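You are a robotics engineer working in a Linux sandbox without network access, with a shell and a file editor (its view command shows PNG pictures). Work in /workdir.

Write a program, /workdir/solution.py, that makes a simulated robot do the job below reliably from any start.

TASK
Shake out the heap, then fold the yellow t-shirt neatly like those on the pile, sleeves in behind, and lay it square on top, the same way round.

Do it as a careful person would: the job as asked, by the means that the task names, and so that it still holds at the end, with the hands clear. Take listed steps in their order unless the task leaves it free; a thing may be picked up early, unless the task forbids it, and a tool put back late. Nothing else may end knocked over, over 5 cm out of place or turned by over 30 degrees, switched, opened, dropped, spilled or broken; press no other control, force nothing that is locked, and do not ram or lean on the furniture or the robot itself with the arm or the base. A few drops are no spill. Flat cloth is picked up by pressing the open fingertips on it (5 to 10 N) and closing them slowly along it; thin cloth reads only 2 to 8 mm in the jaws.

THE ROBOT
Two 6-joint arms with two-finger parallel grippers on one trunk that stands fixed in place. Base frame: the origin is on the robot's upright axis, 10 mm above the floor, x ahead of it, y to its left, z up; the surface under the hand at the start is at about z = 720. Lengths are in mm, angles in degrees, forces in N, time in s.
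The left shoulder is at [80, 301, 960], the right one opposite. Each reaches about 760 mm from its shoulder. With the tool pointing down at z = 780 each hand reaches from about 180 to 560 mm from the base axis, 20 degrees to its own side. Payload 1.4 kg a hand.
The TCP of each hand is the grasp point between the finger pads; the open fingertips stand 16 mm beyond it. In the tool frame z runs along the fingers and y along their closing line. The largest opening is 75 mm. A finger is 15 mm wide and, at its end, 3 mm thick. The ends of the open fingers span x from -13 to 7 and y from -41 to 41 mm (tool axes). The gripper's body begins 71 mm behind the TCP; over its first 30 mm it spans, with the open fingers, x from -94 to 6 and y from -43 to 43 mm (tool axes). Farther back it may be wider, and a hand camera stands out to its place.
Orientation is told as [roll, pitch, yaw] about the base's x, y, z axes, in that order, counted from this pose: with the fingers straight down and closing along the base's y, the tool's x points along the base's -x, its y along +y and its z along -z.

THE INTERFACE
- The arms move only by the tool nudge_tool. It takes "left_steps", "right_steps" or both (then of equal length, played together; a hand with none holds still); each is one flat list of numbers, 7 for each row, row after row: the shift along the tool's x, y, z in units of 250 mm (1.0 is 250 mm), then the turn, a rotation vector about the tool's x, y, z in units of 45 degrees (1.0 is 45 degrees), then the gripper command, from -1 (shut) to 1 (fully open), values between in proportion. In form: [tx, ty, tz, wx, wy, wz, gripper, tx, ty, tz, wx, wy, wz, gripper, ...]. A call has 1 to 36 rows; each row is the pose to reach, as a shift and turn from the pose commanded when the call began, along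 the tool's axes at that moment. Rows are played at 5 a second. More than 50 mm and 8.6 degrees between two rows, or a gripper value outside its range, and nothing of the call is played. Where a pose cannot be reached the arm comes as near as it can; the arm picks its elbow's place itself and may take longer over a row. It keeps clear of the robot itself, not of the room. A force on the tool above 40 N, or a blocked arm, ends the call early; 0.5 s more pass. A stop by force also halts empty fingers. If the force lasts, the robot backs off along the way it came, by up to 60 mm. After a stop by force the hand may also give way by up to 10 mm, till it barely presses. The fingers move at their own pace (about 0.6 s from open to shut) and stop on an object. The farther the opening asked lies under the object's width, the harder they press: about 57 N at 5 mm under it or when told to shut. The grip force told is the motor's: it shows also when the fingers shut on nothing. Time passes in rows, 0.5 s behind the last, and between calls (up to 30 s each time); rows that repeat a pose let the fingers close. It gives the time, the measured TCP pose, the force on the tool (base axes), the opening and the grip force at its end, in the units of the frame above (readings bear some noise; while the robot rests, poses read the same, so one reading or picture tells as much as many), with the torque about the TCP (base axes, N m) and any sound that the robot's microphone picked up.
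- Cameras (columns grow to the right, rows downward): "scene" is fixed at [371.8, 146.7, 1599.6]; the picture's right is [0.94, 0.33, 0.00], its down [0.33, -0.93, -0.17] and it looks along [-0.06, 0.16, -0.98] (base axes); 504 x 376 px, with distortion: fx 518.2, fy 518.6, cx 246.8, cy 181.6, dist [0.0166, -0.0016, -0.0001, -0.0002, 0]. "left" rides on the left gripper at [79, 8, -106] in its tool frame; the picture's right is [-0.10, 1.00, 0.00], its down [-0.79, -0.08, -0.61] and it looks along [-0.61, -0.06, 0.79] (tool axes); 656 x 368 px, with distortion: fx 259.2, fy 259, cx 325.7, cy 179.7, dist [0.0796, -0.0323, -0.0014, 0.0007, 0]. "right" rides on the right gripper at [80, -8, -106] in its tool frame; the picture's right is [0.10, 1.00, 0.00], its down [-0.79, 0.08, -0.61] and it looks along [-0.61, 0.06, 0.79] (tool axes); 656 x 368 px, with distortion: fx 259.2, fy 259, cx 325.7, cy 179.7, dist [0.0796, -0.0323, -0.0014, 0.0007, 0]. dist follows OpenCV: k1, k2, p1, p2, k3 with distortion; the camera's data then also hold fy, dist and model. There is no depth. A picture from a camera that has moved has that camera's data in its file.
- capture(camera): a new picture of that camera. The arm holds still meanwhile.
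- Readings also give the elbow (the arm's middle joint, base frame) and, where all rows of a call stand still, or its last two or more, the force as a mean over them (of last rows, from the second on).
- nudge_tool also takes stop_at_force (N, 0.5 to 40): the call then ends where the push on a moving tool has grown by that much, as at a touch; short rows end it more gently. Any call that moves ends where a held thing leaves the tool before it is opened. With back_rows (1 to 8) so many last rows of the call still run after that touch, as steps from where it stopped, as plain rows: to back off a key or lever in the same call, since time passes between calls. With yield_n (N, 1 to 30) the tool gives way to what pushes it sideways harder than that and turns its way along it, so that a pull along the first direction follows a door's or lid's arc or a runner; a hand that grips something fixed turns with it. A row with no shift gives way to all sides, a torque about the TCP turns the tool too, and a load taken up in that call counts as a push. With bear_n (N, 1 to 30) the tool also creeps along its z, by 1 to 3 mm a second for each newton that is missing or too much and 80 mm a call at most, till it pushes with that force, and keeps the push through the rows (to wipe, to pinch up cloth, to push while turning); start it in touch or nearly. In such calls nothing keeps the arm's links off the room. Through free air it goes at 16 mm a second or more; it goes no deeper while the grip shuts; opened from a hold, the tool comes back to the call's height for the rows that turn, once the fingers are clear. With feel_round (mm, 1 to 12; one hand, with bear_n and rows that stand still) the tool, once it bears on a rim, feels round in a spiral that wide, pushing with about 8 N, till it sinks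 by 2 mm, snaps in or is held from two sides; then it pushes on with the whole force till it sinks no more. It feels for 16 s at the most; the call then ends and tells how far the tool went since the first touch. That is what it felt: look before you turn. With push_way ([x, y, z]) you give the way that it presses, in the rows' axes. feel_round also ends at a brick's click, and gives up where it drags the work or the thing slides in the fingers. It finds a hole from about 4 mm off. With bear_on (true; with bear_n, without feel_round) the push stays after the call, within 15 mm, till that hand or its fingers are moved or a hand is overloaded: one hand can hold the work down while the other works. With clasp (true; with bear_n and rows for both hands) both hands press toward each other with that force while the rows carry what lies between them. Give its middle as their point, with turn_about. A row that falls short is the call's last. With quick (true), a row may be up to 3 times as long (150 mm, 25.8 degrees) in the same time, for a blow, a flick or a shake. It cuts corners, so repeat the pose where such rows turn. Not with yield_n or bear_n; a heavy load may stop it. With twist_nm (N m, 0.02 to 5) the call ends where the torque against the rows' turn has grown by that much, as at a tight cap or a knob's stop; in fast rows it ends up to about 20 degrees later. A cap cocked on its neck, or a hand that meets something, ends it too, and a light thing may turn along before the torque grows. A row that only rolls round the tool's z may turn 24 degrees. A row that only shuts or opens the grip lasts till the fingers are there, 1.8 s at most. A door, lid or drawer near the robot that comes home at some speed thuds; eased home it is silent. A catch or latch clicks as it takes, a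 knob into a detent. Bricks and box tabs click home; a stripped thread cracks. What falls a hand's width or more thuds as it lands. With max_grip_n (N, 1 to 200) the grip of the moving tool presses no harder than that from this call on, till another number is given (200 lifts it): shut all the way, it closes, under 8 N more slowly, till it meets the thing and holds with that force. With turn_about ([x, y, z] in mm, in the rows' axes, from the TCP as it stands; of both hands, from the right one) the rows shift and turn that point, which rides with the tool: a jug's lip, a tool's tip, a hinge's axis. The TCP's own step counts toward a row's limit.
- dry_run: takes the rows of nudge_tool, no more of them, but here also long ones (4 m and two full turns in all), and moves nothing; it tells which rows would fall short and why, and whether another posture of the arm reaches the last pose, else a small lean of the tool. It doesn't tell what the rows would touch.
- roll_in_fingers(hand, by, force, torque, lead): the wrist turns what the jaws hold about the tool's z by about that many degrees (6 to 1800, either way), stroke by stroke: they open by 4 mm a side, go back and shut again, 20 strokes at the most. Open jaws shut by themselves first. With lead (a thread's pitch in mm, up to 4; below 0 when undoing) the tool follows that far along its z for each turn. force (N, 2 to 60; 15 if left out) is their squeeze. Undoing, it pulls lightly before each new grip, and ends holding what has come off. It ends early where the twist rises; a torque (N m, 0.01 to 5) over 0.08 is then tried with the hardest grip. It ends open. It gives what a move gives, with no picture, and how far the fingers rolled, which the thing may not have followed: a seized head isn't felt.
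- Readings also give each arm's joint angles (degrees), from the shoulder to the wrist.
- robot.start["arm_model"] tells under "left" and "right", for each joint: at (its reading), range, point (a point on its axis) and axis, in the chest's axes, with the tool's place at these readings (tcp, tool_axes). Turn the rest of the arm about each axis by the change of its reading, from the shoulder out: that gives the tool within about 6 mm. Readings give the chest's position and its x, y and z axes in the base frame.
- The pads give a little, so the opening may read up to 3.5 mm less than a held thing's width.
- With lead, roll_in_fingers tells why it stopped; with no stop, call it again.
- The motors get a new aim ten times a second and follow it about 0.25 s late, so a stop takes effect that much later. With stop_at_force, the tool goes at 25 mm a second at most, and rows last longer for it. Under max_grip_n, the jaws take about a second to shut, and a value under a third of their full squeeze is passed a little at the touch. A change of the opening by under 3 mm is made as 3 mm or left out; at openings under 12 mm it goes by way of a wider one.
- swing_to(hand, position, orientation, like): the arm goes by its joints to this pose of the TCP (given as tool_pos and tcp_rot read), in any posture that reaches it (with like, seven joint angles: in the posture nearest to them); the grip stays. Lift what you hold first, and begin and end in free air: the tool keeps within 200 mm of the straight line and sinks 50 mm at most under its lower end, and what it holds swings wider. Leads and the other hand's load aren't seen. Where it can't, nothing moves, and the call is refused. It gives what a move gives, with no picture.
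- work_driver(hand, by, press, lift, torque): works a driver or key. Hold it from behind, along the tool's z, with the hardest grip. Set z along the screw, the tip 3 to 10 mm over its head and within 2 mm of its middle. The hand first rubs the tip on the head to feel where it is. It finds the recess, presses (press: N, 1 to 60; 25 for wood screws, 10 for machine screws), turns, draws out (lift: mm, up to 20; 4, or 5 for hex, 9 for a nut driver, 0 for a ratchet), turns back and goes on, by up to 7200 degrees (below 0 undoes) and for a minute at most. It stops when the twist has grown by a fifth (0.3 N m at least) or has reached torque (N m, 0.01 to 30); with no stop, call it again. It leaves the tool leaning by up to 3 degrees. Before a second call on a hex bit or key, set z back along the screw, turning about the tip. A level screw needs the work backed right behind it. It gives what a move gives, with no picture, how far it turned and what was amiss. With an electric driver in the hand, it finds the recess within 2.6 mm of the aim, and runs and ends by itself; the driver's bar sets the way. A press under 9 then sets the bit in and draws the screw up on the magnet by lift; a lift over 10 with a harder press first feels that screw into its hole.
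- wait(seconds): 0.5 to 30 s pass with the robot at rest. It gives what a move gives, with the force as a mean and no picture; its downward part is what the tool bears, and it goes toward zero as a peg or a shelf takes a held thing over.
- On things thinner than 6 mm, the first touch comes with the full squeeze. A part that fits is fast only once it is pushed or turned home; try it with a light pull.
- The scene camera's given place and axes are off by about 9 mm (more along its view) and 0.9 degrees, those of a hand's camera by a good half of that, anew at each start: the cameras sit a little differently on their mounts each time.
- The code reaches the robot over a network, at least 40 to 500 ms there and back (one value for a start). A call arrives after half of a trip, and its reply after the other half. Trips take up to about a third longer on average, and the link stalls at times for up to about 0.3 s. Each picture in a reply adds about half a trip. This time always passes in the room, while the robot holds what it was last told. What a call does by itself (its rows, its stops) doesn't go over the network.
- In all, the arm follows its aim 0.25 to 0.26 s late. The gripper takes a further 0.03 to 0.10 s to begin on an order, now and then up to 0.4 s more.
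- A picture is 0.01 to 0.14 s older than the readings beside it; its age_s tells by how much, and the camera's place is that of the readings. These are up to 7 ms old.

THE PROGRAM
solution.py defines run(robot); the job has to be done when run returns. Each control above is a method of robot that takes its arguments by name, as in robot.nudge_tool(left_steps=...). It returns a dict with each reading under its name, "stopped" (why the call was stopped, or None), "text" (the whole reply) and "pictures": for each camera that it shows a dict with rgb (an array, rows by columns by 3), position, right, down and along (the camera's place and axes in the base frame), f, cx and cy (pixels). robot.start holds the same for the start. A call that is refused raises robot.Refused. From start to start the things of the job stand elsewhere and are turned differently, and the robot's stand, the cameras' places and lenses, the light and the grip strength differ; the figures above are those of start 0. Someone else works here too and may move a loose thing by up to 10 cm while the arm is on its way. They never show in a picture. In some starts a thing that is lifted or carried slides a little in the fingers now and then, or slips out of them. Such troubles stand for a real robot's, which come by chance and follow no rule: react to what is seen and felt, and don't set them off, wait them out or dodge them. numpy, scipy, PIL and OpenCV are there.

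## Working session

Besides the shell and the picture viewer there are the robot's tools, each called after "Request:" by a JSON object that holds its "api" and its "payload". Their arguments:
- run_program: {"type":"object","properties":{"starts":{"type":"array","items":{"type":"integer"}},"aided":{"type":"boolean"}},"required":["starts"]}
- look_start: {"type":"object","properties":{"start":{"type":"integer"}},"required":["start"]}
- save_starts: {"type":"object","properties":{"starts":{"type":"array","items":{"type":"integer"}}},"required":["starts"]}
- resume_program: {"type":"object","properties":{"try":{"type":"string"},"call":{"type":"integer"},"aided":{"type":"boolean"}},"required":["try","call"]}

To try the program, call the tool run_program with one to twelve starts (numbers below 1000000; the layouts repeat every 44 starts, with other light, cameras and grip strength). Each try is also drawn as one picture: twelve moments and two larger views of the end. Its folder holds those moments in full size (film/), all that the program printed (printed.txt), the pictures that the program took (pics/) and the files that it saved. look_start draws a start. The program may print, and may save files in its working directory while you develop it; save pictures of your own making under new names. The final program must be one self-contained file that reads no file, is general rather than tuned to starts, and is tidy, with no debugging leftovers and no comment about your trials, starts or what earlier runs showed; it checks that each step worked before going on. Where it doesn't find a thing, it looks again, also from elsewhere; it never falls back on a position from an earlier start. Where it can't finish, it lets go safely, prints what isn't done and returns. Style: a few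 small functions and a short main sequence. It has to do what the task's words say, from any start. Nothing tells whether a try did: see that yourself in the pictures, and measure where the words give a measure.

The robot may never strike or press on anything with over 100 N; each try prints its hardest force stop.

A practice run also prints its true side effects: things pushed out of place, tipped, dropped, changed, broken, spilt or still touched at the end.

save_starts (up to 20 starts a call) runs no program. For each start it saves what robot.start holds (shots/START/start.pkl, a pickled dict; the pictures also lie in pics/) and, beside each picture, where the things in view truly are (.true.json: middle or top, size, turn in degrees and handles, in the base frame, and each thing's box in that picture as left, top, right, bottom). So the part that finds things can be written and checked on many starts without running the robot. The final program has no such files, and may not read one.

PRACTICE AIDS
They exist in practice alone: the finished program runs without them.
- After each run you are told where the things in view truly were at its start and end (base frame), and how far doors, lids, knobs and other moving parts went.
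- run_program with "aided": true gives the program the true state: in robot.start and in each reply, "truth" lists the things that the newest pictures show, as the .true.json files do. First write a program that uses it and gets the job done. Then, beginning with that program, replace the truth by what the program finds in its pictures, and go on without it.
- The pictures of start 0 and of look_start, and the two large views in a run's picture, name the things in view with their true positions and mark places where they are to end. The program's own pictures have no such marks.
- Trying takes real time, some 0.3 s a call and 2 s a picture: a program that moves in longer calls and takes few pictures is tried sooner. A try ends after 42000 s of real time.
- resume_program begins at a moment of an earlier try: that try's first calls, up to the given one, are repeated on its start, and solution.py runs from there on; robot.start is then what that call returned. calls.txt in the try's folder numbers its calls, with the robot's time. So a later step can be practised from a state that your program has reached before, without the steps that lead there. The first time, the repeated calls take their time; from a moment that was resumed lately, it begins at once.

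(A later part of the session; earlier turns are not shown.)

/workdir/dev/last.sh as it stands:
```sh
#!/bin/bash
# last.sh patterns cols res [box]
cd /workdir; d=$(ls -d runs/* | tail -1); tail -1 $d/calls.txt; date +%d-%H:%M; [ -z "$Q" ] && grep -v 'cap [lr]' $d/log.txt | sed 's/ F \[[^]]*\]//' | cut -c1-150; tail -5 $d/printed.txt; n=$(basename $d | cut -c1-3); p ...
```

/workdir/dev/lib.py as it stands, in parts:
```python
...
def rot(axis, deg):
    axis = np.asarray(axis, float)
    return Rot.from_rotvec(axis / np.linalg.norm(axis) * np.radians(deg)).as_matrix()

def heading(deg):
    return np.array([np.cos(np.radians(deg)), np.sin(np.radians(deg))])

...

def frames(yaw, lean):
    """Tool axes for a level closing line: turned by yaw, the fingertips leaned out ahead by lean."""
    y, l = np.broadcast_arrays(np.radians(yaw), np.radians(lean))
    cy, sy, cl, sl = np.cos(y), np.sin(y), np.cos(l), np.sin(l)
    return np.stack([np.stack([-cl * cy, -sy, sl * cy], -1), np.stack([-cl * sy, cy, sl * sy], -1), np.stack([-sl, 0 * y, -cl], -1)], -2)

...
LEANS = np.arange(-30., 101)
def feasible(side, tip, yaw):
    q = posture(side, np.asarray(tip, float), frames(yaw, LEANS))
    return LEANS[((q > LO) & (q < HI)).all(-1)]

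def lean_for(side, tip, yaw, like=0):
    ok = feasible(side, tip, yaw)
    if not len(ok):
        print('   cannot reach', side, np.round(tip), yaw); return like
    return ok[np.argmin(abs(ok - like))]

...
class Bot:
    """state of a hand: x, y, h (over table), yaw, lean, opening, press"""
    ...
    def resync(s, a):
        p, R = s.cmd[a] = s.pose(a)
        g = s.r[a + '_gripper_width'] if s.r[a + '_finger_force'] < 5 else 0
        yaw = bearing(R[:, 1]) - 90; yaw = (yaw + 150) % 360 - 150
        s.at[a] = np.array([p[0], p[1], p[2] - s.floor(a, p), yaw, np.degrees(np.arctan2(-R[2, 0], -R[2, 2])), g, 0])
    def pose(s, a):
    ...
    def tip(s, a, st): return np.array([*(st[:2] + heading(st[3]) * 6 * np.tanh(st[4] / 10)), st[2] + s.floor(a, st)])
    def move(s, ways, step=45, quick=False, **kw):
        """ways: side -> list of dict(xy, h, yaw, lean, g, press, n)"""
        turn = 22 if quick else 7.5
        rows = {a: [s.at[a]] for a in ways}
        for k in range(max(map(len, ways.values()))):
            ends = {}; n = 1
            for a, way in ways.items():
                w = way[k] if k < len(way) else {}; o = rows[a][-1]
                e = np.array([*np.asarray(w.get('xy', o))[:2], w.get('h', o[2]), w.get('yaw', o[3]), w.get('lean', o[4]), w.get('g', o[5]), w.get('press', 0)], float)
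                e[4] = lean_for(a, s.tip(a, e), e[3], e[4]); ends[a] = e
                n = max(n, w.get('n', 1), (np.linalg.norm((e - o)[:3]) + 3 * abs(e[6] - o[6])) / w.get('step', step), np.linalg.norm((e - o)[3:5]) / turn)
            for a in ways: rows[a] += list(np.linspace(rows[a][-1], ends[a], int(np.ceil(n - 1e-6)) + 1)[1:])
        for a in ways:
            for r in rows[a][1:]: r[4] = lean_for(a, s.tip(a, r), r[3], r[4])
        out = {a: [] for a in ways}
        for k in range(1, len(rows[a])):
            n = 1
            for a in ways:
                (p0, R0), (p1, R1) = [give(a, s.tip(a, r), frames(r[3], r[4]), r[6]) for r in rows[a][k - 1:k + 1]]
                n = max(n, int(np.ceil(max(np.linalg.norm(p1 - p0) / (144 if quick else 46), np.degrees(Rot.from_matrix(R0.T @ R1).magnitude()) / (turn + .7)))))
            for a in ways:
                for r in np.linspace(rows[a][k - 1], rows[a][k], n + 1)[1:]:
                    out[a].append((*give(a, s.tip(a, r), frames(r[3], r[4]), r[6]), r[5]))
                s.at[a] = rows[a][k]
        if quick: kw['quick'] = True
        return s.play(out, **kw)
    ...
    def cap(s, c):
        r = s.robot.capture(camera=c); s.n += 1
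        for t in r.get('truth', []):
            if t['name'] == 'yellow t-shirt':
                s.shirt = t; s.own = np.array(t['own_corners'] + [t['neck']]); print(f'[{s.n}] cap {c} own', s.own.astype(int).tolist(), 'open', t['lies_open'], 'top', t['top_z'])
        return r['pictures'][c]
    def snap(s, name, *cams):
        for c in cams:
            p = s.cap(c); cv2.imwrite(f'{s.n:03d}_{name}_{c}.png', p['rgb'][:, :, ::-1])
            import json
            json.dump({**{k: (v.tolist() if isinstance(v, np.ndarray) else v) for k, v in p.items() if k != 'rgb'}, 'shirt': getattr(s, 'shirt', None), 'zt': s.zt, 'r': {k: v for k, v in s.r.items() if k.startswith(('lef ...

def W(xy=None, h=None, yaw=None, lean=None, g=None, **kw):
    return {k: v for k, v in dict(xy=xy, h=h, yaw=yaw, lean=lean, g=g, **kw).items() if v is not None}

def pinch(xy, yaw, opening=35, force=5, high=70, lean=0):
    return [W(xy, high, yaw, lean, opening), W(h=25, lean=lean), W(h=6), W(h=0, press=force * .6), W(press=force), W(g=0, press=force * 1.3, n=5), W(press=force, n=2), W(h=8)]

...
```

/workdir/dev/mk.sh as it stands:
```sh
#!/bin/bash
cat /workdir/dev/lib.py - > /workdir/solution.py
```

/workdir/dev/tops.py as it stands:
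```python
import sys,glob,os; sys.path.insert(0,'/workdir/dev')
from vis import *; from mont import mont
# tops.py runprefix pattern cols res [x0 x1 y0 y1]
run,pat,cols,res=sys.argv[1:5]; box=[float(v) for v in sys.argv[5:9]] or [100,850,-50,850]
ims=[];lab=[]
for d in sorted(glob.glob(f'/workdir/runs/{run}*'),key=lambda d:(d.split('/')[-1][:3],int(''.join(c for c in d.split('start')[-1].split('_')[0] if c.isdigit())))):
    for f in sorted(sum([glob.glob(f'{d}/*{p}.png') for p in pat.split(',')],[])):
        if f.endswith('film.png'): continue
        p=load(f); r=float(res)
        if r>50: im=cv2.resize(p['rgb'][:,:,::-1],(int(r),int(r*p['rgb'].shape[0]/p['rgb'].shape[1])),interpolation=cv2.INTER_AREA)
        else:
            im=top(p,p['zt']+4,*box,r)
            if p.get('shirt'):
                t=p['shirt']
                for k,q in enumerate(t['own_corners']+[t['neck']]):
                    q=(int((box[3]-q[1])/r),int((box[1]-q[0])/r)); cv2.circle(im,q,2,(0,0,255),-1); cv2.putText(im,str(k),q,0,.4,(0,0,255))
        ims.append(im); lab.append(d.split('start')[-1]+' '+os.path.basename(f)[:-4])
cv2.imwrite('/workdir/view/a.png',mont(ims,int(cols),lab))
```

View /workdir/view/a.png

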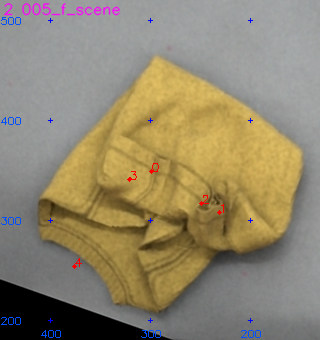

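```bash
cd /workdir
python3 - <<'E'
s=open('dev/lib.py').read()
s=s.replace('''def frames(yaw, lean):''','''def frames(yaw, lean, roll=0):
    return frames0(yaw, lean) @ rot([1, 0, 0], -roll)   # roll>0: tips toward the hand's left

def frames0(yaw, lean):''')
s=s.replace("def feasible(side, tip, yaw):","def feasible(side, tip, yaw, roll=0):").replace("frames(yaw, LEANS))","frames(yaw, LEANS, roll))")
s=s.replace("def lean_for(side, tip, yaw, like=0):\n    ok = feasible(side, tip, yaw)","def lean_for(side, tip, yaw, like=0, roll=0):\n    ok = feasible(side, tip, yaw, roll)")
s=s.replace("-R[2, 2])), g, 0])","-R[2, 2])), g, 0, 0])").replace("w.get('press', 0)], float)","w.get('press', 0), w.get('roll', 0)], float)")
s=s.replace("e[3], e[4]); ends","e[3], e[4], e[7]); ends").replace("r[4] = lean_for(a, s.tip(a, r), r[3], r[4])","r[4] = lean_for(a, s.tip(a, r), r[3], r[4], r[7])").replace("frames(r[3], r[4])","frames(r[3], r[4], r[7])")
s=s.replace("np.linalg.norm((e - o)[3:5]) / turn","np.linalg.norm((e - o)[[3, 4, 7]]) / turn")
open('dev/lib.py','w').write(s)
E
dev/mk.sh <<'E'
def main(robot):
    b=Bot(robot,733); c=b.own
    o=(c[0]+c[1])[:2]/2+[4,-3]; U=c[4][:2]-o; U/=np.linalg.norm(U); V=np.array([-U[1],U[0]])
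    P=lambda u,v:o+u*U+v*V
    def carry(u,v,v1,high=.6,op=30):
        p,q=P(u,v),P(u,v1); sg=np.sign(v)
        r=np.linalg.norm(q-p)/2; e=(q-p)/r/2
        b.move({'left':pinch(p,0,op,4,high=60)}); way=[]
        for t in (30,60,90,120,150,180): way.append(W(p+(q-p)*(1-np.cos(np.radians(t)))/2,8+t/15+high*r*np.sin(np.radians(t)),lean=0,roll=sg*min(55,t*.5),step=30))
        b.move({'left':way+[W(q+3*e,20,g=16,n=2,roll=sg*55),W(q+35*e,36,roll=sg*55,step=20),W(h=70,roll=sg*48)]})
        b.move({'left':[W(h=80)]},quick=True); b.cap('scene')
    def look(): b.move({'left':[W([220,680],150,70,10)]},quick=True,step=100); b.snap('f','scene')
    carry(55,-139,-42,.8); look()
    carry(280,-195,14); look()
    carry(55,141,42,.8)
    carry(280,182,0); look()
E
```

```text
(no output)
```

Request:
{"api": "resume_program", "payload": {"try": "009_start2", "call": 26, "aided": true}}

```text
start 2: the program ran to its end; ended at 117 s after 23 calls; force stops 0; side effects: none; picture: runs/027_start2/film.png
truly, at the start (base frame, mm): yellow t-shirt middle [433.0, 175.0, 765.0], its own corners (two of the hem, then the upper outer ends) [[429.0, 96.0, 735.0], [428.0, 168.0, 734.0], [536.0, 213.0, 734.0], [351.0, 129.0, 734.0]], the middle of its top edge [465.0, 256.0, 738.0], 20% lying open; folded yellow t-shirt middle [338.0, -150.0, 764.0], turned -115.0 degrees; folded yellow t-shirt middle [348.0, -148.0, 743.0], turned -118.0 degrees
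truly, at the end (base frame, mm): yellow t-shirt middle [473.0, 381.0, 742.0], its own corners (two of the hem, then the upper outer ends) [[259.0, 360.0, 752.0], [271.0, 407.0, 749.0], [542.0, 394.0, 749.0], [534.0, 363.0, 743.0]], the middle of its top edge [674.0, 370.0, 735.0], 53% lying open; folded yellow t-shirt middle [338.0, -150.0, 764.0], turned -115.0 degrees; folded yellow t-shirt middle [348.0, -148.0, 743.0], turned -118.0 degrees
```

```bash
cd /workdir && Q=1 dev/last.sh f_scene 4 1.2 220 720 120 580; grep -E 'cap|g [0-9]\.' runs/027*/log.txt | cut -c1-140
```

```text
49 116.7 s capture
04-01:43
[1] cap scene own [[260, 227, 735], [268, 539, 742], [586, 589, 741], [571, 140, 737], [682, 369, 735]] open 0.96 top 761.0
[2 t=67.7 w=25 n=23 over=2.7] l tip [318. 243. 741.] err [-1.  3. -2.] F [0.4, 0.1, -1.7] g 3.0 
[5] cap scene own [[262, 345, 756], [268, 532, 744], [585, 589, 741], [526, 159, 738], [678, 364, 735]] open 0.84 top 763.0
[7] cap scene own [[262, 345, 756], [268, 532, 744], [585, 589, 741], [526, 159, 738], [678, 364, 735]] open 0.84 top 763.0
[8 t=82.2 w=68 n=26 over=1.7] l tip [544. 182. 741.] err [-0.  4. -4.] F [-9.6, 2.1, 0.6] g 1.8 
[11] cap scene own [[266, 348, 760], [268, 532, 744], [585, 590, 742], [538, 361, 752], [676, 363, 736]] open 0.73 top 771.0
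[13] cap scene own [[266, 348, 760], [268, 532, 744], [585, 590, 742], [538, 361, 752], [676, 363, 736]] open 0.73 top 771.0
[14 t=97.3 w=134 n=22 over=1.4] l tip [322. 520. 739.] err [-5.  1. -5.] F [-2.6, -3.4, 0.3] g 3.5 
[17] cap scene own [[259, 359, 752], [271, 410, 748], [548, 579, 743], [535, 363, 751], [674, 369, 735]] open 0.62 top 771.0
[18 t=107.9 w=181 n=19 over=1.4] l tip [555. 558. 741.] err [-3.  4. -6.] F [-6.4, -3.8, 1.6] g 2.2 
[21] cap scene own [[259, 360, 752], [271, 407, 749], [542, 394, 749], [534, 363, 743], [674, 370, 735]] open 0.53 top 771.0
[23] cap scene own [[259, 360, 752], [271, 407, 749], [542, 394, 749], [534, 363, 743], [674, 370, 735]] open 0.53 top 771.0
```

View /workdir/view/a.png

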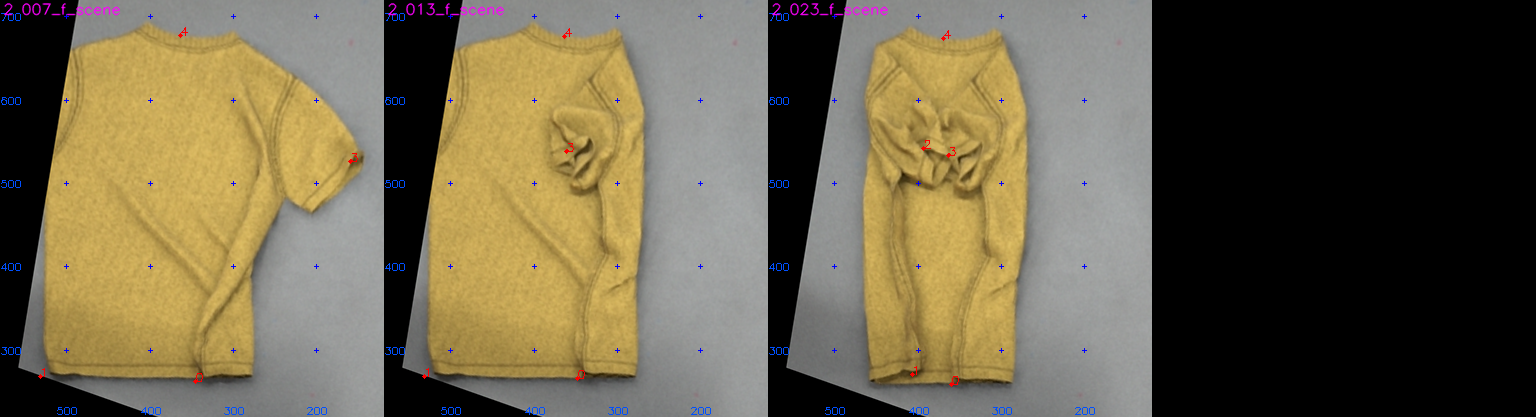

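```bash
cd /workdir; dev/mk.sh <<'E'
def main(robot):
    b=Bot(robot,733); c=b.own
    o0=np.array([262,381.]); o1=np.array([340,220.])
    at=lambda t:o0+(o1-o0)*t+270*heading(90*t)
    b.move({'left':[W(at(0),80,0,0,75),W(h=40,lean=0),W(h=10,press=2,n=3)]})
    b.move({'left':[W(at(t),10,90*t+8,0,press=2,step=25) for t in np.arange(1,7)/6]+[W(yaw=90,press=2)]})
    b.move({'left':[W(h=100),W([220,740],150,70,10)]}); b.snap('f','scene')
    b.move({'left':[W([370,330],280,80,5)]}); b.snap('f','left')
E
```

```text
(no output)
```

Request:
{"api": "resume_program", "payload": {"try": "027_start2", "call": 49, "aided": true}}

```text
start 2: the program ran to its end; ended at 133 s after 7 calls; force stops 0; side effects: none; picture: runs/028_start2/film.png
truly, at the start (base frame, mm): yellow t-shirt middle [433.0, 175.0, 765.0], its own corners (two of the hem, then the upper outer ends) [[429.0, 96.0, 735.0], [428.0, 168.0, 734.0], [536.0, 213.0, 734.0], [351.0, 129.0, 734.0]], the middle of its top edge [465.0, 256.0, 738.0], 20% lying open; folded yellow t-shirt middle [338.0, -150.0, 764.0], turned -115.0 degrees; folded yellow t-shirt middle [348.0, -148.0, 743.0], turned -118.0 degrees
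truly, at the end (base frame, mm): yellow t-shirt middle [346.0, 438.0, 741.0], its own corners (two of the hem, then the upper outer ends) [[319.0, 231.0, 753.0], [273.0, 255.0, 748.0], [343.0, 501.0, 749.0], [371.0, 493.0, 749.0]], the middle of its top edge [399.0, 629.0, 736.0], 52% lying open; folded yellow t-shirt middle [338.0, -150.0, 764.0], turned -115.0 degrees; folded yellow t-shirt middle [348.0, -148.0, 743.0], turned -118.0 degrees
```

```bash
cd /workdir && dev/last.sh f_scene,f_left 2 1.2 180 560 150 720
```

```text
56 132.7 s capture
04-01:47
[1] cap scene own [[259, 360, 752], [271, 407, 749], [542, 394, 749], [534, 363, 743], [674, 370, 735]] open 0.53 top 771.0
[2 t=120.9 w=7 n=14 over=1.4] l tip [529. 380. 741.] err [ 1. -0.  1.] g 75.0 
[3 t=125.6 w=44 n=19 over=0.9] l tip [341. 490. 741.] err [ 4.  2. -1.] g 75.0 
[4 t=128.7 w=56 n=10 over=1.1] l tip [224. 744. 881.] err [ 3. -0. -6.] g 75.0 
[5] cap scene own [[319, 231, 753], [273, 255, 748], [343, 501, 749], [371, 493, 749], [399, 629, 736]] open 0.52 top 766.0
[6 t=132.2 w=59 n=11 over=1.3] l tip [ 368.  335. 1008.] err [-3. -0. -6.] g 75.0 
```

View /workdir/view/a.png

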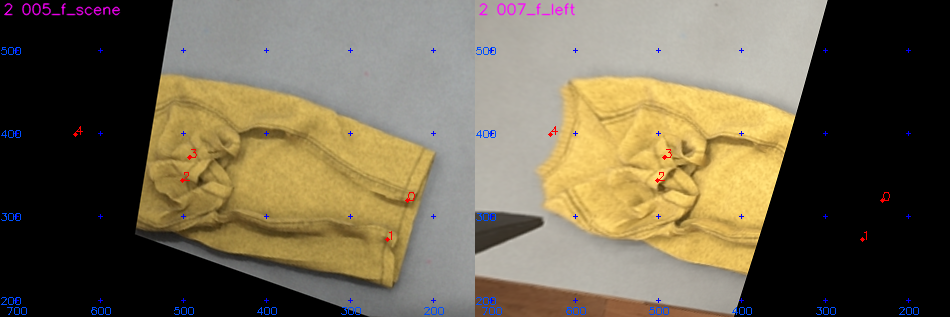

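```bash
cd /workdir; echo ------; cat dev/lib.py; echo ------; cat dev/mk.sh dev/last.sh
```

```text
------
import time, pickle
import cv2
import numpy as np
from scipy.spatial.transform import Rotation as Rot

DOWN = np.diag([-1.0, 1.0, -1.0])
TIP = np.array([-3.0, 0.0, 16.0])
BASE = {'left': np.array([60.0, 300.0]), 'right': np.array([60.0, -300.0])}
SIDES = ('left', 'right')
import builtins
def print(*a):
    with open('log.txt','a') as f: builtins.print(*a,file=f)
np.set_printoptions(suppress=True)
UP=np.array([0,0,1.])

def rot(axis, deg):
    axis = np.asarray(axis, float)
    return Rot.from_rotvec(axis / np.linalg.norm(axis) * np.radians(deg)).as_matrix()

def heading(deg):
    return np.array([np.cos(np.radians(deg)), np.sin(np.radians(deg))])

def bearing(v):
    return float(np.degrees(np.arctan2(v[1], v[0])))

def attitude(yaw, lean=0.0, toward=None):
    """Fingers down, turned by yaw, then their tips leaned out along the bearing 'toward'."""
    t = heading(yaw if toward is None else toward)
    return rot([t[1], -t[0], 0], lean) @ rot([0, 0, 1], yaw) @ DOWN


def frames(yaw, lean, roll=0):
    return frames0(yaw, lean) @ rot([1, 0, 0], -roll)   # roll>0: tips toward the hand's left

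def frames0(yaw, lean):
    """Tool axes for a level closing line: turned by yaw, the fingertips leaned out ahead by lean."""
    y, l = np.broadcast_arrays(np.radians(yaw), np.radians(lean))
    cy, sy, cl, sl = np.cos(y), np.sin(y), np.cos(l), np.sin(l)
    return np.stack([np.stack([-cl * cy, -sy, sl * cy], -1), np.stack([-cl * sy, cy, sl * sy], -1), np.stack([-sl, 0 * y, -cl], -1)], -2)

def posture(side, tip, R):
    w = tip - R @ (TIP + [44.0, 0, 166.3])
    d = w[..., :2] - BASE[side]
    az = np.arctan2(d[..., 1], d[..., 0]); c, s = np.cos(az)[..., None], np.sin(az)[..., None]
    out, across = c * R[..., 0, :] + s * R[..., 1, :], c * R[..., 1, :] - s * R[..., 0, :]
    pitch = np.arctan2(out[..., 2], -R[..., 2, 2])
    r = np.linalg.norm(d, axis=-1) - 20 - 74 * np.sin(pitch)
    z = w[..., 2] - 960 + 74 * np.cos(pitch)
    bend = np.arccos(np.clip((r * r + z * z - 264 ** 2 - 252.2 ** 2) / (2 * 264 * 252.2), -1, 1))
    sh = np.arctan2(r, z) - np.arctan2(252.2 * np.sin(bend), 264 + 252.2 * np.cos(bend))
    return np.degrees(np.stack([az, sh, bend, np.pi - pitch - sh - bend, np.arcsin(np.clip(across[..., 2], -1, 1)), np.arctan2(-across[..., 0], across[..., 1])], -1))

LO = np.array([-130, -80, 16, -70, -80, -113]); HI = np.array([130, 110, 156, 98.5, 80, 113])
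LEANS = np.arange(-30., 101)
def feasible(side, tip, yaw, roll=0):
    q = posture(side, np.asarray(tip, float), frames(yaw, LEANS, roll))
    return LEANS[((q > LO) & (q < HI)).all(-1)]

def lean_for(side, tip, yaw, like=0, roll=0):
    ok = feasible(side, tip, yaw, roll)
    if not len(ok):
        print('   cannot reach', side, np.round(tip), yaw); return like
    return ok[np.argmin(abs(ok - like))]

def azim(side, p): return bearing(np.asarray(p)[:2] - BASE[side])

def give(side, tip, R, force):
    az, sh, el = np.radians(posture(side, tip, R))[:3]
    out = heading(np.degrees(az))
    t = np.array([(tip[:2] - BASE[side]) @ out, tip[2]])
    j2 = np.array([20.0, 960]); j3 = j2 + 264 * np.array([np.sin(sh), np.cos(sh)])
    j4 = j3 + 252.2 * np.array([np.sin(sh + el), np.cos(sh + el)])
    d = np.zeros(2); ang = 0
    for j, k in ((j2, 80e3), (j3, 80e3), (j4, 40e3)):
        lever = t - j; dq = force * lever[0] / k; ang += dq
        d += dq * np.array([lever[1], -lever[0]])
    return tip + [*(out * d[0]), d[1]], rot([-out[1], out[0], 0], np.degrees(ang)) @ R

class Bot:
    """state of a hand: x, y, h (over table), yaw, lean, opening, press"""
    def __init__(s, robot, zt=None):
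        s.robot = robot; s.r = robot.start; s.cmd = {}; s.at = {}; s.n = 0; s.t0 = time.time()
        if 'left_tool_pos' not in s.r: s.r = robot.wait(seconds=.5); s.n += 1
        s.cap('scene'); s.zt = zt or s.shirt['own_corners'][0][2] - 2
        for a in SIDES: s.resync(a)
    def resync(s, a):
        p, R = s.cmd[a] = s.pose(a)
        g = s.r[a + '_gripper_width'] if s.r[a + '_finger_force'] < 5 else 0
        yaw = bearing(R[:, 1]) - 90; yaw = (yaw + 150) % 360 - 150
        s.at[a] = np.array([p[0], p[1], p[2] - s.floor(a, p), yaw, np.degrees(np.arctan2(-R[2, 0], -R[2, 2])), g, 0, 0])
    def pose(s, a):
        R = Rot.from_euler('xyz', s.r[a + '_tcp_rot'], degrees=True).as_matrix() @ DOWN
        return np.array(s.r[a + '_tool_pos']) + R @ TIP, R
    def floor(s, a, p):
        return s.zt + 1 + 6 * (np.linalg.norm(p[:2] - BASE[a]) / 600) ** 3
    def tip(s, a, st): return np.array([*(st[:2] + heading(st[3]) * 6 * np.tanh(st[4] / 10)), st[2] + s.floor(a, st)])
    def move(s, ways, step=45, quick=False, **kw):
        """ways: side -> list of dict(xy, h, yaw, lean, g, press, n)"""
        turn = 22 if quick else 7.5
        rows = {a: [s.at[a]] for a in ways}
        for k in range(max(map(len, ways.values()))):
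            ends = {}; n = 1
            for a, way in ways.items():
                w = way[k] if k < len(way) else {}; o = rows[a][-1]
                e = np.array([*np.asarray(w.get('xy', o))[:2], w.get('h', o[2]), w.get('yaw', o[3]), w.get('lean', o[4]), w.get('g', o[5]), w.get('press', 0), w.get('roll', 0)], float)
                e[4] = lean_for(a, s.tip(a, e), e[3], e[4], e[7]); ends[a] = e
                n = max(n, w.get('n', 1), (np.linalg.norm((e - o)[:3]) + 3 * abs(e[6] - o[6])) / w.get('step', step), np.linalg.norm((e - o)[[3, 4, 7]]) / turn)
            for a in ways: rows[a] += list(np.linspace(rows[a][-1], ends[a], int(np.ceil(n - 1e-6)) + 1)[1:])
        for a in ways:
            for r in rows[a][1:]: r[4] = lean_for(a, s.tip(a, r), r[3], r[4], r[7])
        out = {a: [] for a in ways}
        for k in range(1, len(rows[a])):
            n = 1
            for a in ways:
                (p0, R0), (p1, R1) = [give(a, s.tip(a, r), frames(r[3], r[4], r[7]), r[6]) for r in rows[a][k - 1:k + 1]]
                n = max(n, int(np.ceil(max(np.linalg.norm(p1 - p0) / (144 if quick else 46), np.degrees(Rot.from_matrix(R0.T @ R1).magnitude()) / (turn + .7)))))
            for a in ways:
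                for r in np.linspace(rows[a][k - 1], rows[a][k], n + 1)[1:]:
                    out[a].append((*give(a, s.tip(a, r), frames(r[3], r[4], r[7]), r[6]), r[5]))
                s.at[a] = rows[a][k]
        if quick: kw['quick'] = True
        return s.play(out, **kw)
    def play(s, rows, **kw):
        n = max(len(v) for v in rows.values())
        for k in range(0, n, 36):
            args = {}
            for a, rr in rows.items():
                rr = rr[k:k + 36]
                p0, R0 = s.cmd[a]; flat = []
                for p, R, g in rr:
                    flat += list(R0.T @ ((p - R @ TIP) - (p0 - R0 @ TIP)) / 250)
                    flat += list(Rot.from_matrix(R0.T @ R).as_rotvec(degrees=True) / 45) + [np.clip(g / 37.5 - 1, -1, 1)]
                args[a + '_steps'] = [float(v) for v in flat]
                s.cmd[a] = rr[-1][:2]
            t = s.r['time_s']
            s.r = s.robot.nudge_tool(**args, **kw); s.n += 1
            for a in rows:
                p, R = s.pose(a)
                print(f"[{s.n} t={s.r['time_s']} w={time.time()-s.t0:.0f} n={len(rr)} over={s.r['time_s']-t-.2*len(rr):.1f}] {a[0]} tip {p.round()} err {(p - s.cmd[a][0]).round()} F {s.r[a+'_wrist_force']} g {s.r[a+'_gripper_width']}", s.r['stopped'] or '')
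                if s.r['stopped'] or any(k.startswith(a + ' hand out of reach') for k in s.r): s.resync(a)
            known = ('time_s', 'tool_pos', 'tcp_rot', 'wrist_force', 'moment', 'gripper_width', 'finger_force', 'joint angles', 'elbow', 'chest', 'joints allow', 'mean force', 'stops so far')
            for l in s.r['text'].split('\n'):
                if not any(k in l.split(':')[0] for k in known): print('     !', l)
            if s.r['stopped']: break
        return s.r
    def cap(s, c):
        r = s.robot.capture(camera=c); s.n += 1
        for t in r.get('truth', []):
            if t['name'] == 'yellow t-shirt':
                s.shirt = t; s.own = np.array(t['own_corners'] + [t['neck']]); print(f'[{s.n}] cap {c} own', s.own.astype(int).tolist(), 'open', t['lies_open'], 'top', t['top_z'])
        return r['pictures'][c]
    def snap(s, name, *cams):
        for c in cams:
            p = s.cap(c); cv2.imwrite(f'{s.n:03d}_{name}_{c}.png', p['rgb'][:, :, ::-1])
            import json
            json.dump({**{k: (v.tolist() if isinstance(v, np.ndarray) else v) for k, v in p.items() if k != 'rgb'}, 'shirt': getattr(s, 'shirt', None), 'zt': s.zt, 'r': {k: v for k, v in s.r.items() if k.startswith(('left_', 'right_'))}}, open(f'{s.n:03d}_{name}_{c}.json', 'w'))

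def W(xy=None, h=None, yaw=None, lean=None, g=None, **kw):
    return {k: v for k, v in dict(xy=xy, h=h, yaw=yaw, lean=lean, g=g, **kw).items() if v is not None}

def pinch(xy, yaw, opening=35, force=5, high=70, lean=0):
    return [W(xy, high, yaw, lean, opening), W(h=25, lean=lean), W(h=6), W(h=0, press=force * .6), W(press=force), W(g=0, press=force * 1.3, n=5), W(press=force, n=2), W(h=8)]

def park(b):
    b.move({'left': [W([190, 660], 200, 75, 10)], 'right': [W([260, -80], 270, 55, 15)]})

def run(robot):
    try: main(robot)
    except Exception:
        import traceback; print(traceback.format_exc()); builtins.print('CRASH')
------
#!/bin/bash
cat /workdir/dev/lib.py - > /workdir/solution.py
#!/bin/bash
# last.sh patterns cols res [box]
cd /workdir; d=$(ls -d runs/* | tail -1); tail -1 $d/calls.txt; date +%d-%H:%M; [ -z "$Q" ] && grep -v 'cap [lr]' $d/log.txt | sed 's/ F \[[^]]*\]//' | cut -c1-150; tail -5 $d/printed.txt; n=$(basename $d | cut -c1-3); python3 dev/tops.py $n "$@"
```

```bash
cd /workdir; ls; ls runs | tail -40; cat dev/tops.py dev/vis.py dev/mont.py; echo -----; cat dev/calfit.py; echo ----; sed -n '/^def main/,$p' solution.py
```

```text
dev
pics
runs
shots
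solution.py
start0
view
006_start1
006_start10
006_start11
006_start14
006_start15
006_start17
006_start18
006_start2
006_start3
006_start4
006_start8
007_start2
008_start3
009_start2
010_start2
011_start2
012_start2
013_start0
013_start1
013_start12
013_start17
013_start19
013_start2
013_start3
013_start7
014_start2
015_start2
016_start2
017_start3
018_start3
019_start3
020_start3
021_start3
022_start3
023_start3
024_start2
025_start2
026_start2
027_start2
028_start2
import sys,glob,os; sys.path.insert(0,'/workdir/dev')
from vis import *; from mont import mont
# tops.py runprefix pattern cols res [x0 x1 y0 y1]
run,pat,cols,res=sys.argv[1:5]; box=[float(v) for v in sys.argv[5:9]] or [100,850,-50,850]
ims=[];lab=[]
for d in sorted(glob.glob(f'/workdir/runs/{run}*'),key=lambda d:(d.split('/')[-1][:3],int(''.join(c for c in d.split('start')[-1].split('_')[0] if c.isdigit())))):
    for f in sorted(sum([glob.glob(f'{d}/*{p}.png') for p in pat.split(',')],[])):
        if f.endswith('film.png'): continue
        p=load(f); r=float(res)
        if r>50: im=cv2.resize(p['rgb'][:,:,::-1],(int(r),int(r*p['rgb'].shape[0]/p['rgb'].shape[1])),interpolation=cv2.INTER_AREA)
        else:
            im=top(p,p['zt']+4,*box,r)
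            if p.get('shirt'):
                t=p['shirt']
                for k,q in enumerate(t['own_corners']+[t['neck']]):
                    q=(int((box[3]-q[1])/r),int((box[1]-q[0])/r)); cv2.circle(im,q,2,(0,0,255),-1); cv2.putText(im,str(k),q,0,.4,(0,0,255))
        ims.append(im); lab.append(d.split('start')[-1]+' '+os.path.basename(f)[:-4])
cv2.imwrite('/workdir/view/a.png',mont(ims,int(cols),lab))
import cv2,json,numpy as np
def load(path):
    p={k:(np.array(v) if isinstance(v,list) else v) for k,v in json.load(open(path[:-4]+'.json')).items()}
    p['rgb']=cv2.imread(path)[:,:,::-1].copy(); return p
def project(pic,P):
    d=np.asarray(P,float)-pic['position']
    z=d@pic['along']; z=np.where(z>1,z,np.nan); x=d@pic['right']/z; y=d@pic['down']/z
    k1,k2,p1,p2,k3=pic['dist']; r=x*x+y*y; r=np.where(r<2.6,r,np.nan); f=1+k1*r+k2*r*r+k3*r**3
    return np.nan_to_num(np.stack([pic['f']*(x*f+2*p1*x*y+p2*(r+2*x*x))+pic['cx'],pic['fy']*(y*f+p1*(r+2*y*y)+2*p2*x*y)+pic['cy']],-1),nan=-99)
def top(pic,z,x0=100,x1=950,y0=-400,y1=900,res=2.,grid=True):
    """x up, y left"""
    X,Y=np.meshgrid(np.arange(x1,x0,-res),np.arange(y1,y0,-res),indexing='ij')
    uv=project(pic,np.stack([X,Y,np.full_like(X,z)],-1)).astype(np.float32)
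    im=cv2.remap(pic['rgb'],uv[...,0],uv[...,1],cv2.INTER_CUBIC)[:,:,::-1].copy()
    if grid:
        for x in range(-200,1200,100):
            for y in range(-500,1200,100):
                cv2.drawMarker(im,(int((y1-y)/res),int((x1-x)/res)),(255,0,0),0,4)
            cv2.putText(im,str(x),(0,int((x1-x)/res)+4),0,.35,(255,80,0))
        for y in range(-500,1200,100): cv2.putText(im,str(y),(int((y1-y)/res)-10,im.shape[0]-3),0,.35,(255,80,0))
    return im
import cv2,sys,numpy as np
def mont(ims,cols,labels=None,w=None):
    out=[]
    for i,im in enumerate(ims):
        if isinstance(im,str): im=cv2.imread(im)
        if w: im=cv2.resize(im,(w,int(im.shape[0]*w/im.shape[1])),interpolation=cv2.INTER_AREA if w<im.shape[1] else cv2.INTER_CUBIC)
        im=im.copy()
        if im.ndim==2: im=cv2.cvtColor(im,cv2.COLOR_GRAY2BGR)
        if labels: cv2.putText(im,str(labels[i]),(3,14),0,0.5,(255,0,255),1,cv2.LINE_AA)
        out.append(im)
    H=max(i.shape[0] for i in out);W=max(i.shape[1] for i in out)
    rows=(len(out)+cols-1)//cols
    M=np.zeros((rows*H,cols*W,3),np.uint8)
    for i,im in enumerate(out):
        M[i//cols*H:i//cols*H+im.shape[0],i%cols*W:i%cols*W+im.shape[1]]=im
    return M
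if __name__=='__main__':
    o,cols,w=sys.argv[1:4]; fs=sys.argv[4:]
    cv2.imwrite(o,mont(fs,int(cols),[f.replace('/pics','')[-26:-4] for f in fs],int(w)))
-----
import sys,json,glob; sys.path.insert(0,'/workdir/dev')
from vis import *; from mont import mont
from scipy.optimize import least_squares
from scipy.spatial.transform import Rotation as Rot
import pickle
np.set_printoptions(suppress=True,precision=1,linewidth=170)
def axes(model,q):
    R=np.eye(3); t=np.zeros(3); A=[];P=[]
    for j in (0,1,3,4,5,6):
        a=np.array(model['axis'][j]); p=np.array(model['point'][j])+[0,0,960]
        A.append(R@a); P.append(R@p+t)
        Rj=Rot.from_rotvec(a*np.radians(q[j]-model['at'][j])).as_matrix(); t=t+R@(p-Rj@p); R=R@Rj
    return np.array(A),np.array(P)
def track(pics,c,z):
    box=(c[0]-130,c[0]+130,c[1]-130,c[1]+130); obs=[]
    def prep(p):
        im=top(p,z,*box,1.,grid=False).astype(np.float32); return im
    ims=[prep(p) for p in pics]; out=[]
    for p,im in zip(pics,ims):
        b,g,r=cv2.GaussianBlur(im,(0,0),3).transpose(2,0,1); o=(r-g)/(r+g+40); o[r<70]=0
        o[:60]=o[-60:]=0;o[:,:60]=o[:,-60:]=0
        i,j=np.unravel_index(o.argmax(),o.shape); base=np.median(o[i-30:i+30,j-30:j+30]); 
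        w=np.clip(r-g-(r-g)[i,j]*.5-np.median((r-g)[i-30:i+30,j-30:j+30])*.5,0,None); I,J=np.indices(o.shape); w*=np.hypot(I-i,J-j)<28
        i,j=(w*I).sum()/w.sum(),(w*J).sum()/w.sum()
        obs.append(project(p,[box[1]-i,box[3]-j,z])); v=im.astype(np.uint8); cv2.circle(v,(int(j),int(i)),2,(255,0,0),-1); out.append(v[50:-50,50:-50])
    return np.array(obs),out
if __name__=='__main__':
  V=[]
  for s in (0,1,2,3,12,17,19):
    st=pickle.load(open(f'shots/{s}/start.pkl','rb')); th=[]
    for c in ('scene','left','right'): th+=json.load(open(f'shots/{s}/pics/000_{c}.true.json'))['things']
    t0=max([t for t in th if 'folded' in t['name']],key=lambda t:t['centre'][2]); a=np.radians(t0['yaw']+90); c=np.array(t0['centre'])+[-45*np.cos(a),-45*np.sin(a),6]
    pics=[load(f) for f in sorted(glob.glob(f'runs/013_start{s}/*cal_left.png'))]
    obs,v=track(pics,c,c[2]); V+=v
    AX=[axes(st['arm_model']['left'],p['r']['left_joint angles']) for p in pics]
    sig=np.array([.01,1,1,2,2,2, .4,.4,.4, 3,3,3])
    def res(x):
        out=[]
        for p,(A,P),o in zip(pics,AX,obs):
            d=np.radians(x[:6]); C=np.array([p['right'],p['down'],p['along']]).T
            pos=p['position']+d@np.cross(A,p['position']-P)+C@x[9:12]
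            C=Rot.from_rotvec(d@A).as_matrix()@C@Rot.from_rotvec(np.radians(x[6:9])).as_matrix()
            out.append(project({**p,'position':pos,'right':C[:,0],'down':C[:,1],'along':C[:,2]},c+x[12:15])-o)
        return np.r_[np.ravel(out)/1.5,x[:12]/sig]
    r=least_squares(res,np.zeros(15),loss='soft_l1'); e=r.fun[:-12].reshape(-1,2)*1.5
    print(s,'before',np.abs(res(np.zeros(15))[:-12]*1.5).mean().round(1),'x',r.x); print('   ',e[:,0]); print('   ',e[:,1])
  cv2.imwrite('view/a.png',mont(V[:54],9))
----
def main(robot):
    b=Bot(robot,733); c=b.own
    o0=np.array([262,381.]); o1=np.array([340,220.])
    at=lambda t:o0+(o1-o0)*t+270*heading(90*t)
    b.move({'left':[W(at(0),80,0,0,75),W(h=40,lean=0),W(h=10,press=2,n=3)]})
    b.move({'left':[W(at(t),10,90*t+8,0,press=2,step=25) for t in np.arange(1,7)/6]+[W(yaw=90,press=2)]})
    b.move({'left':[W(h=100),W([220,740],150,70,10)]}); b.snap('f','scene')
    b.move({'left':[W([370,330],280,80,5)]}); b.snap('f','left')
```

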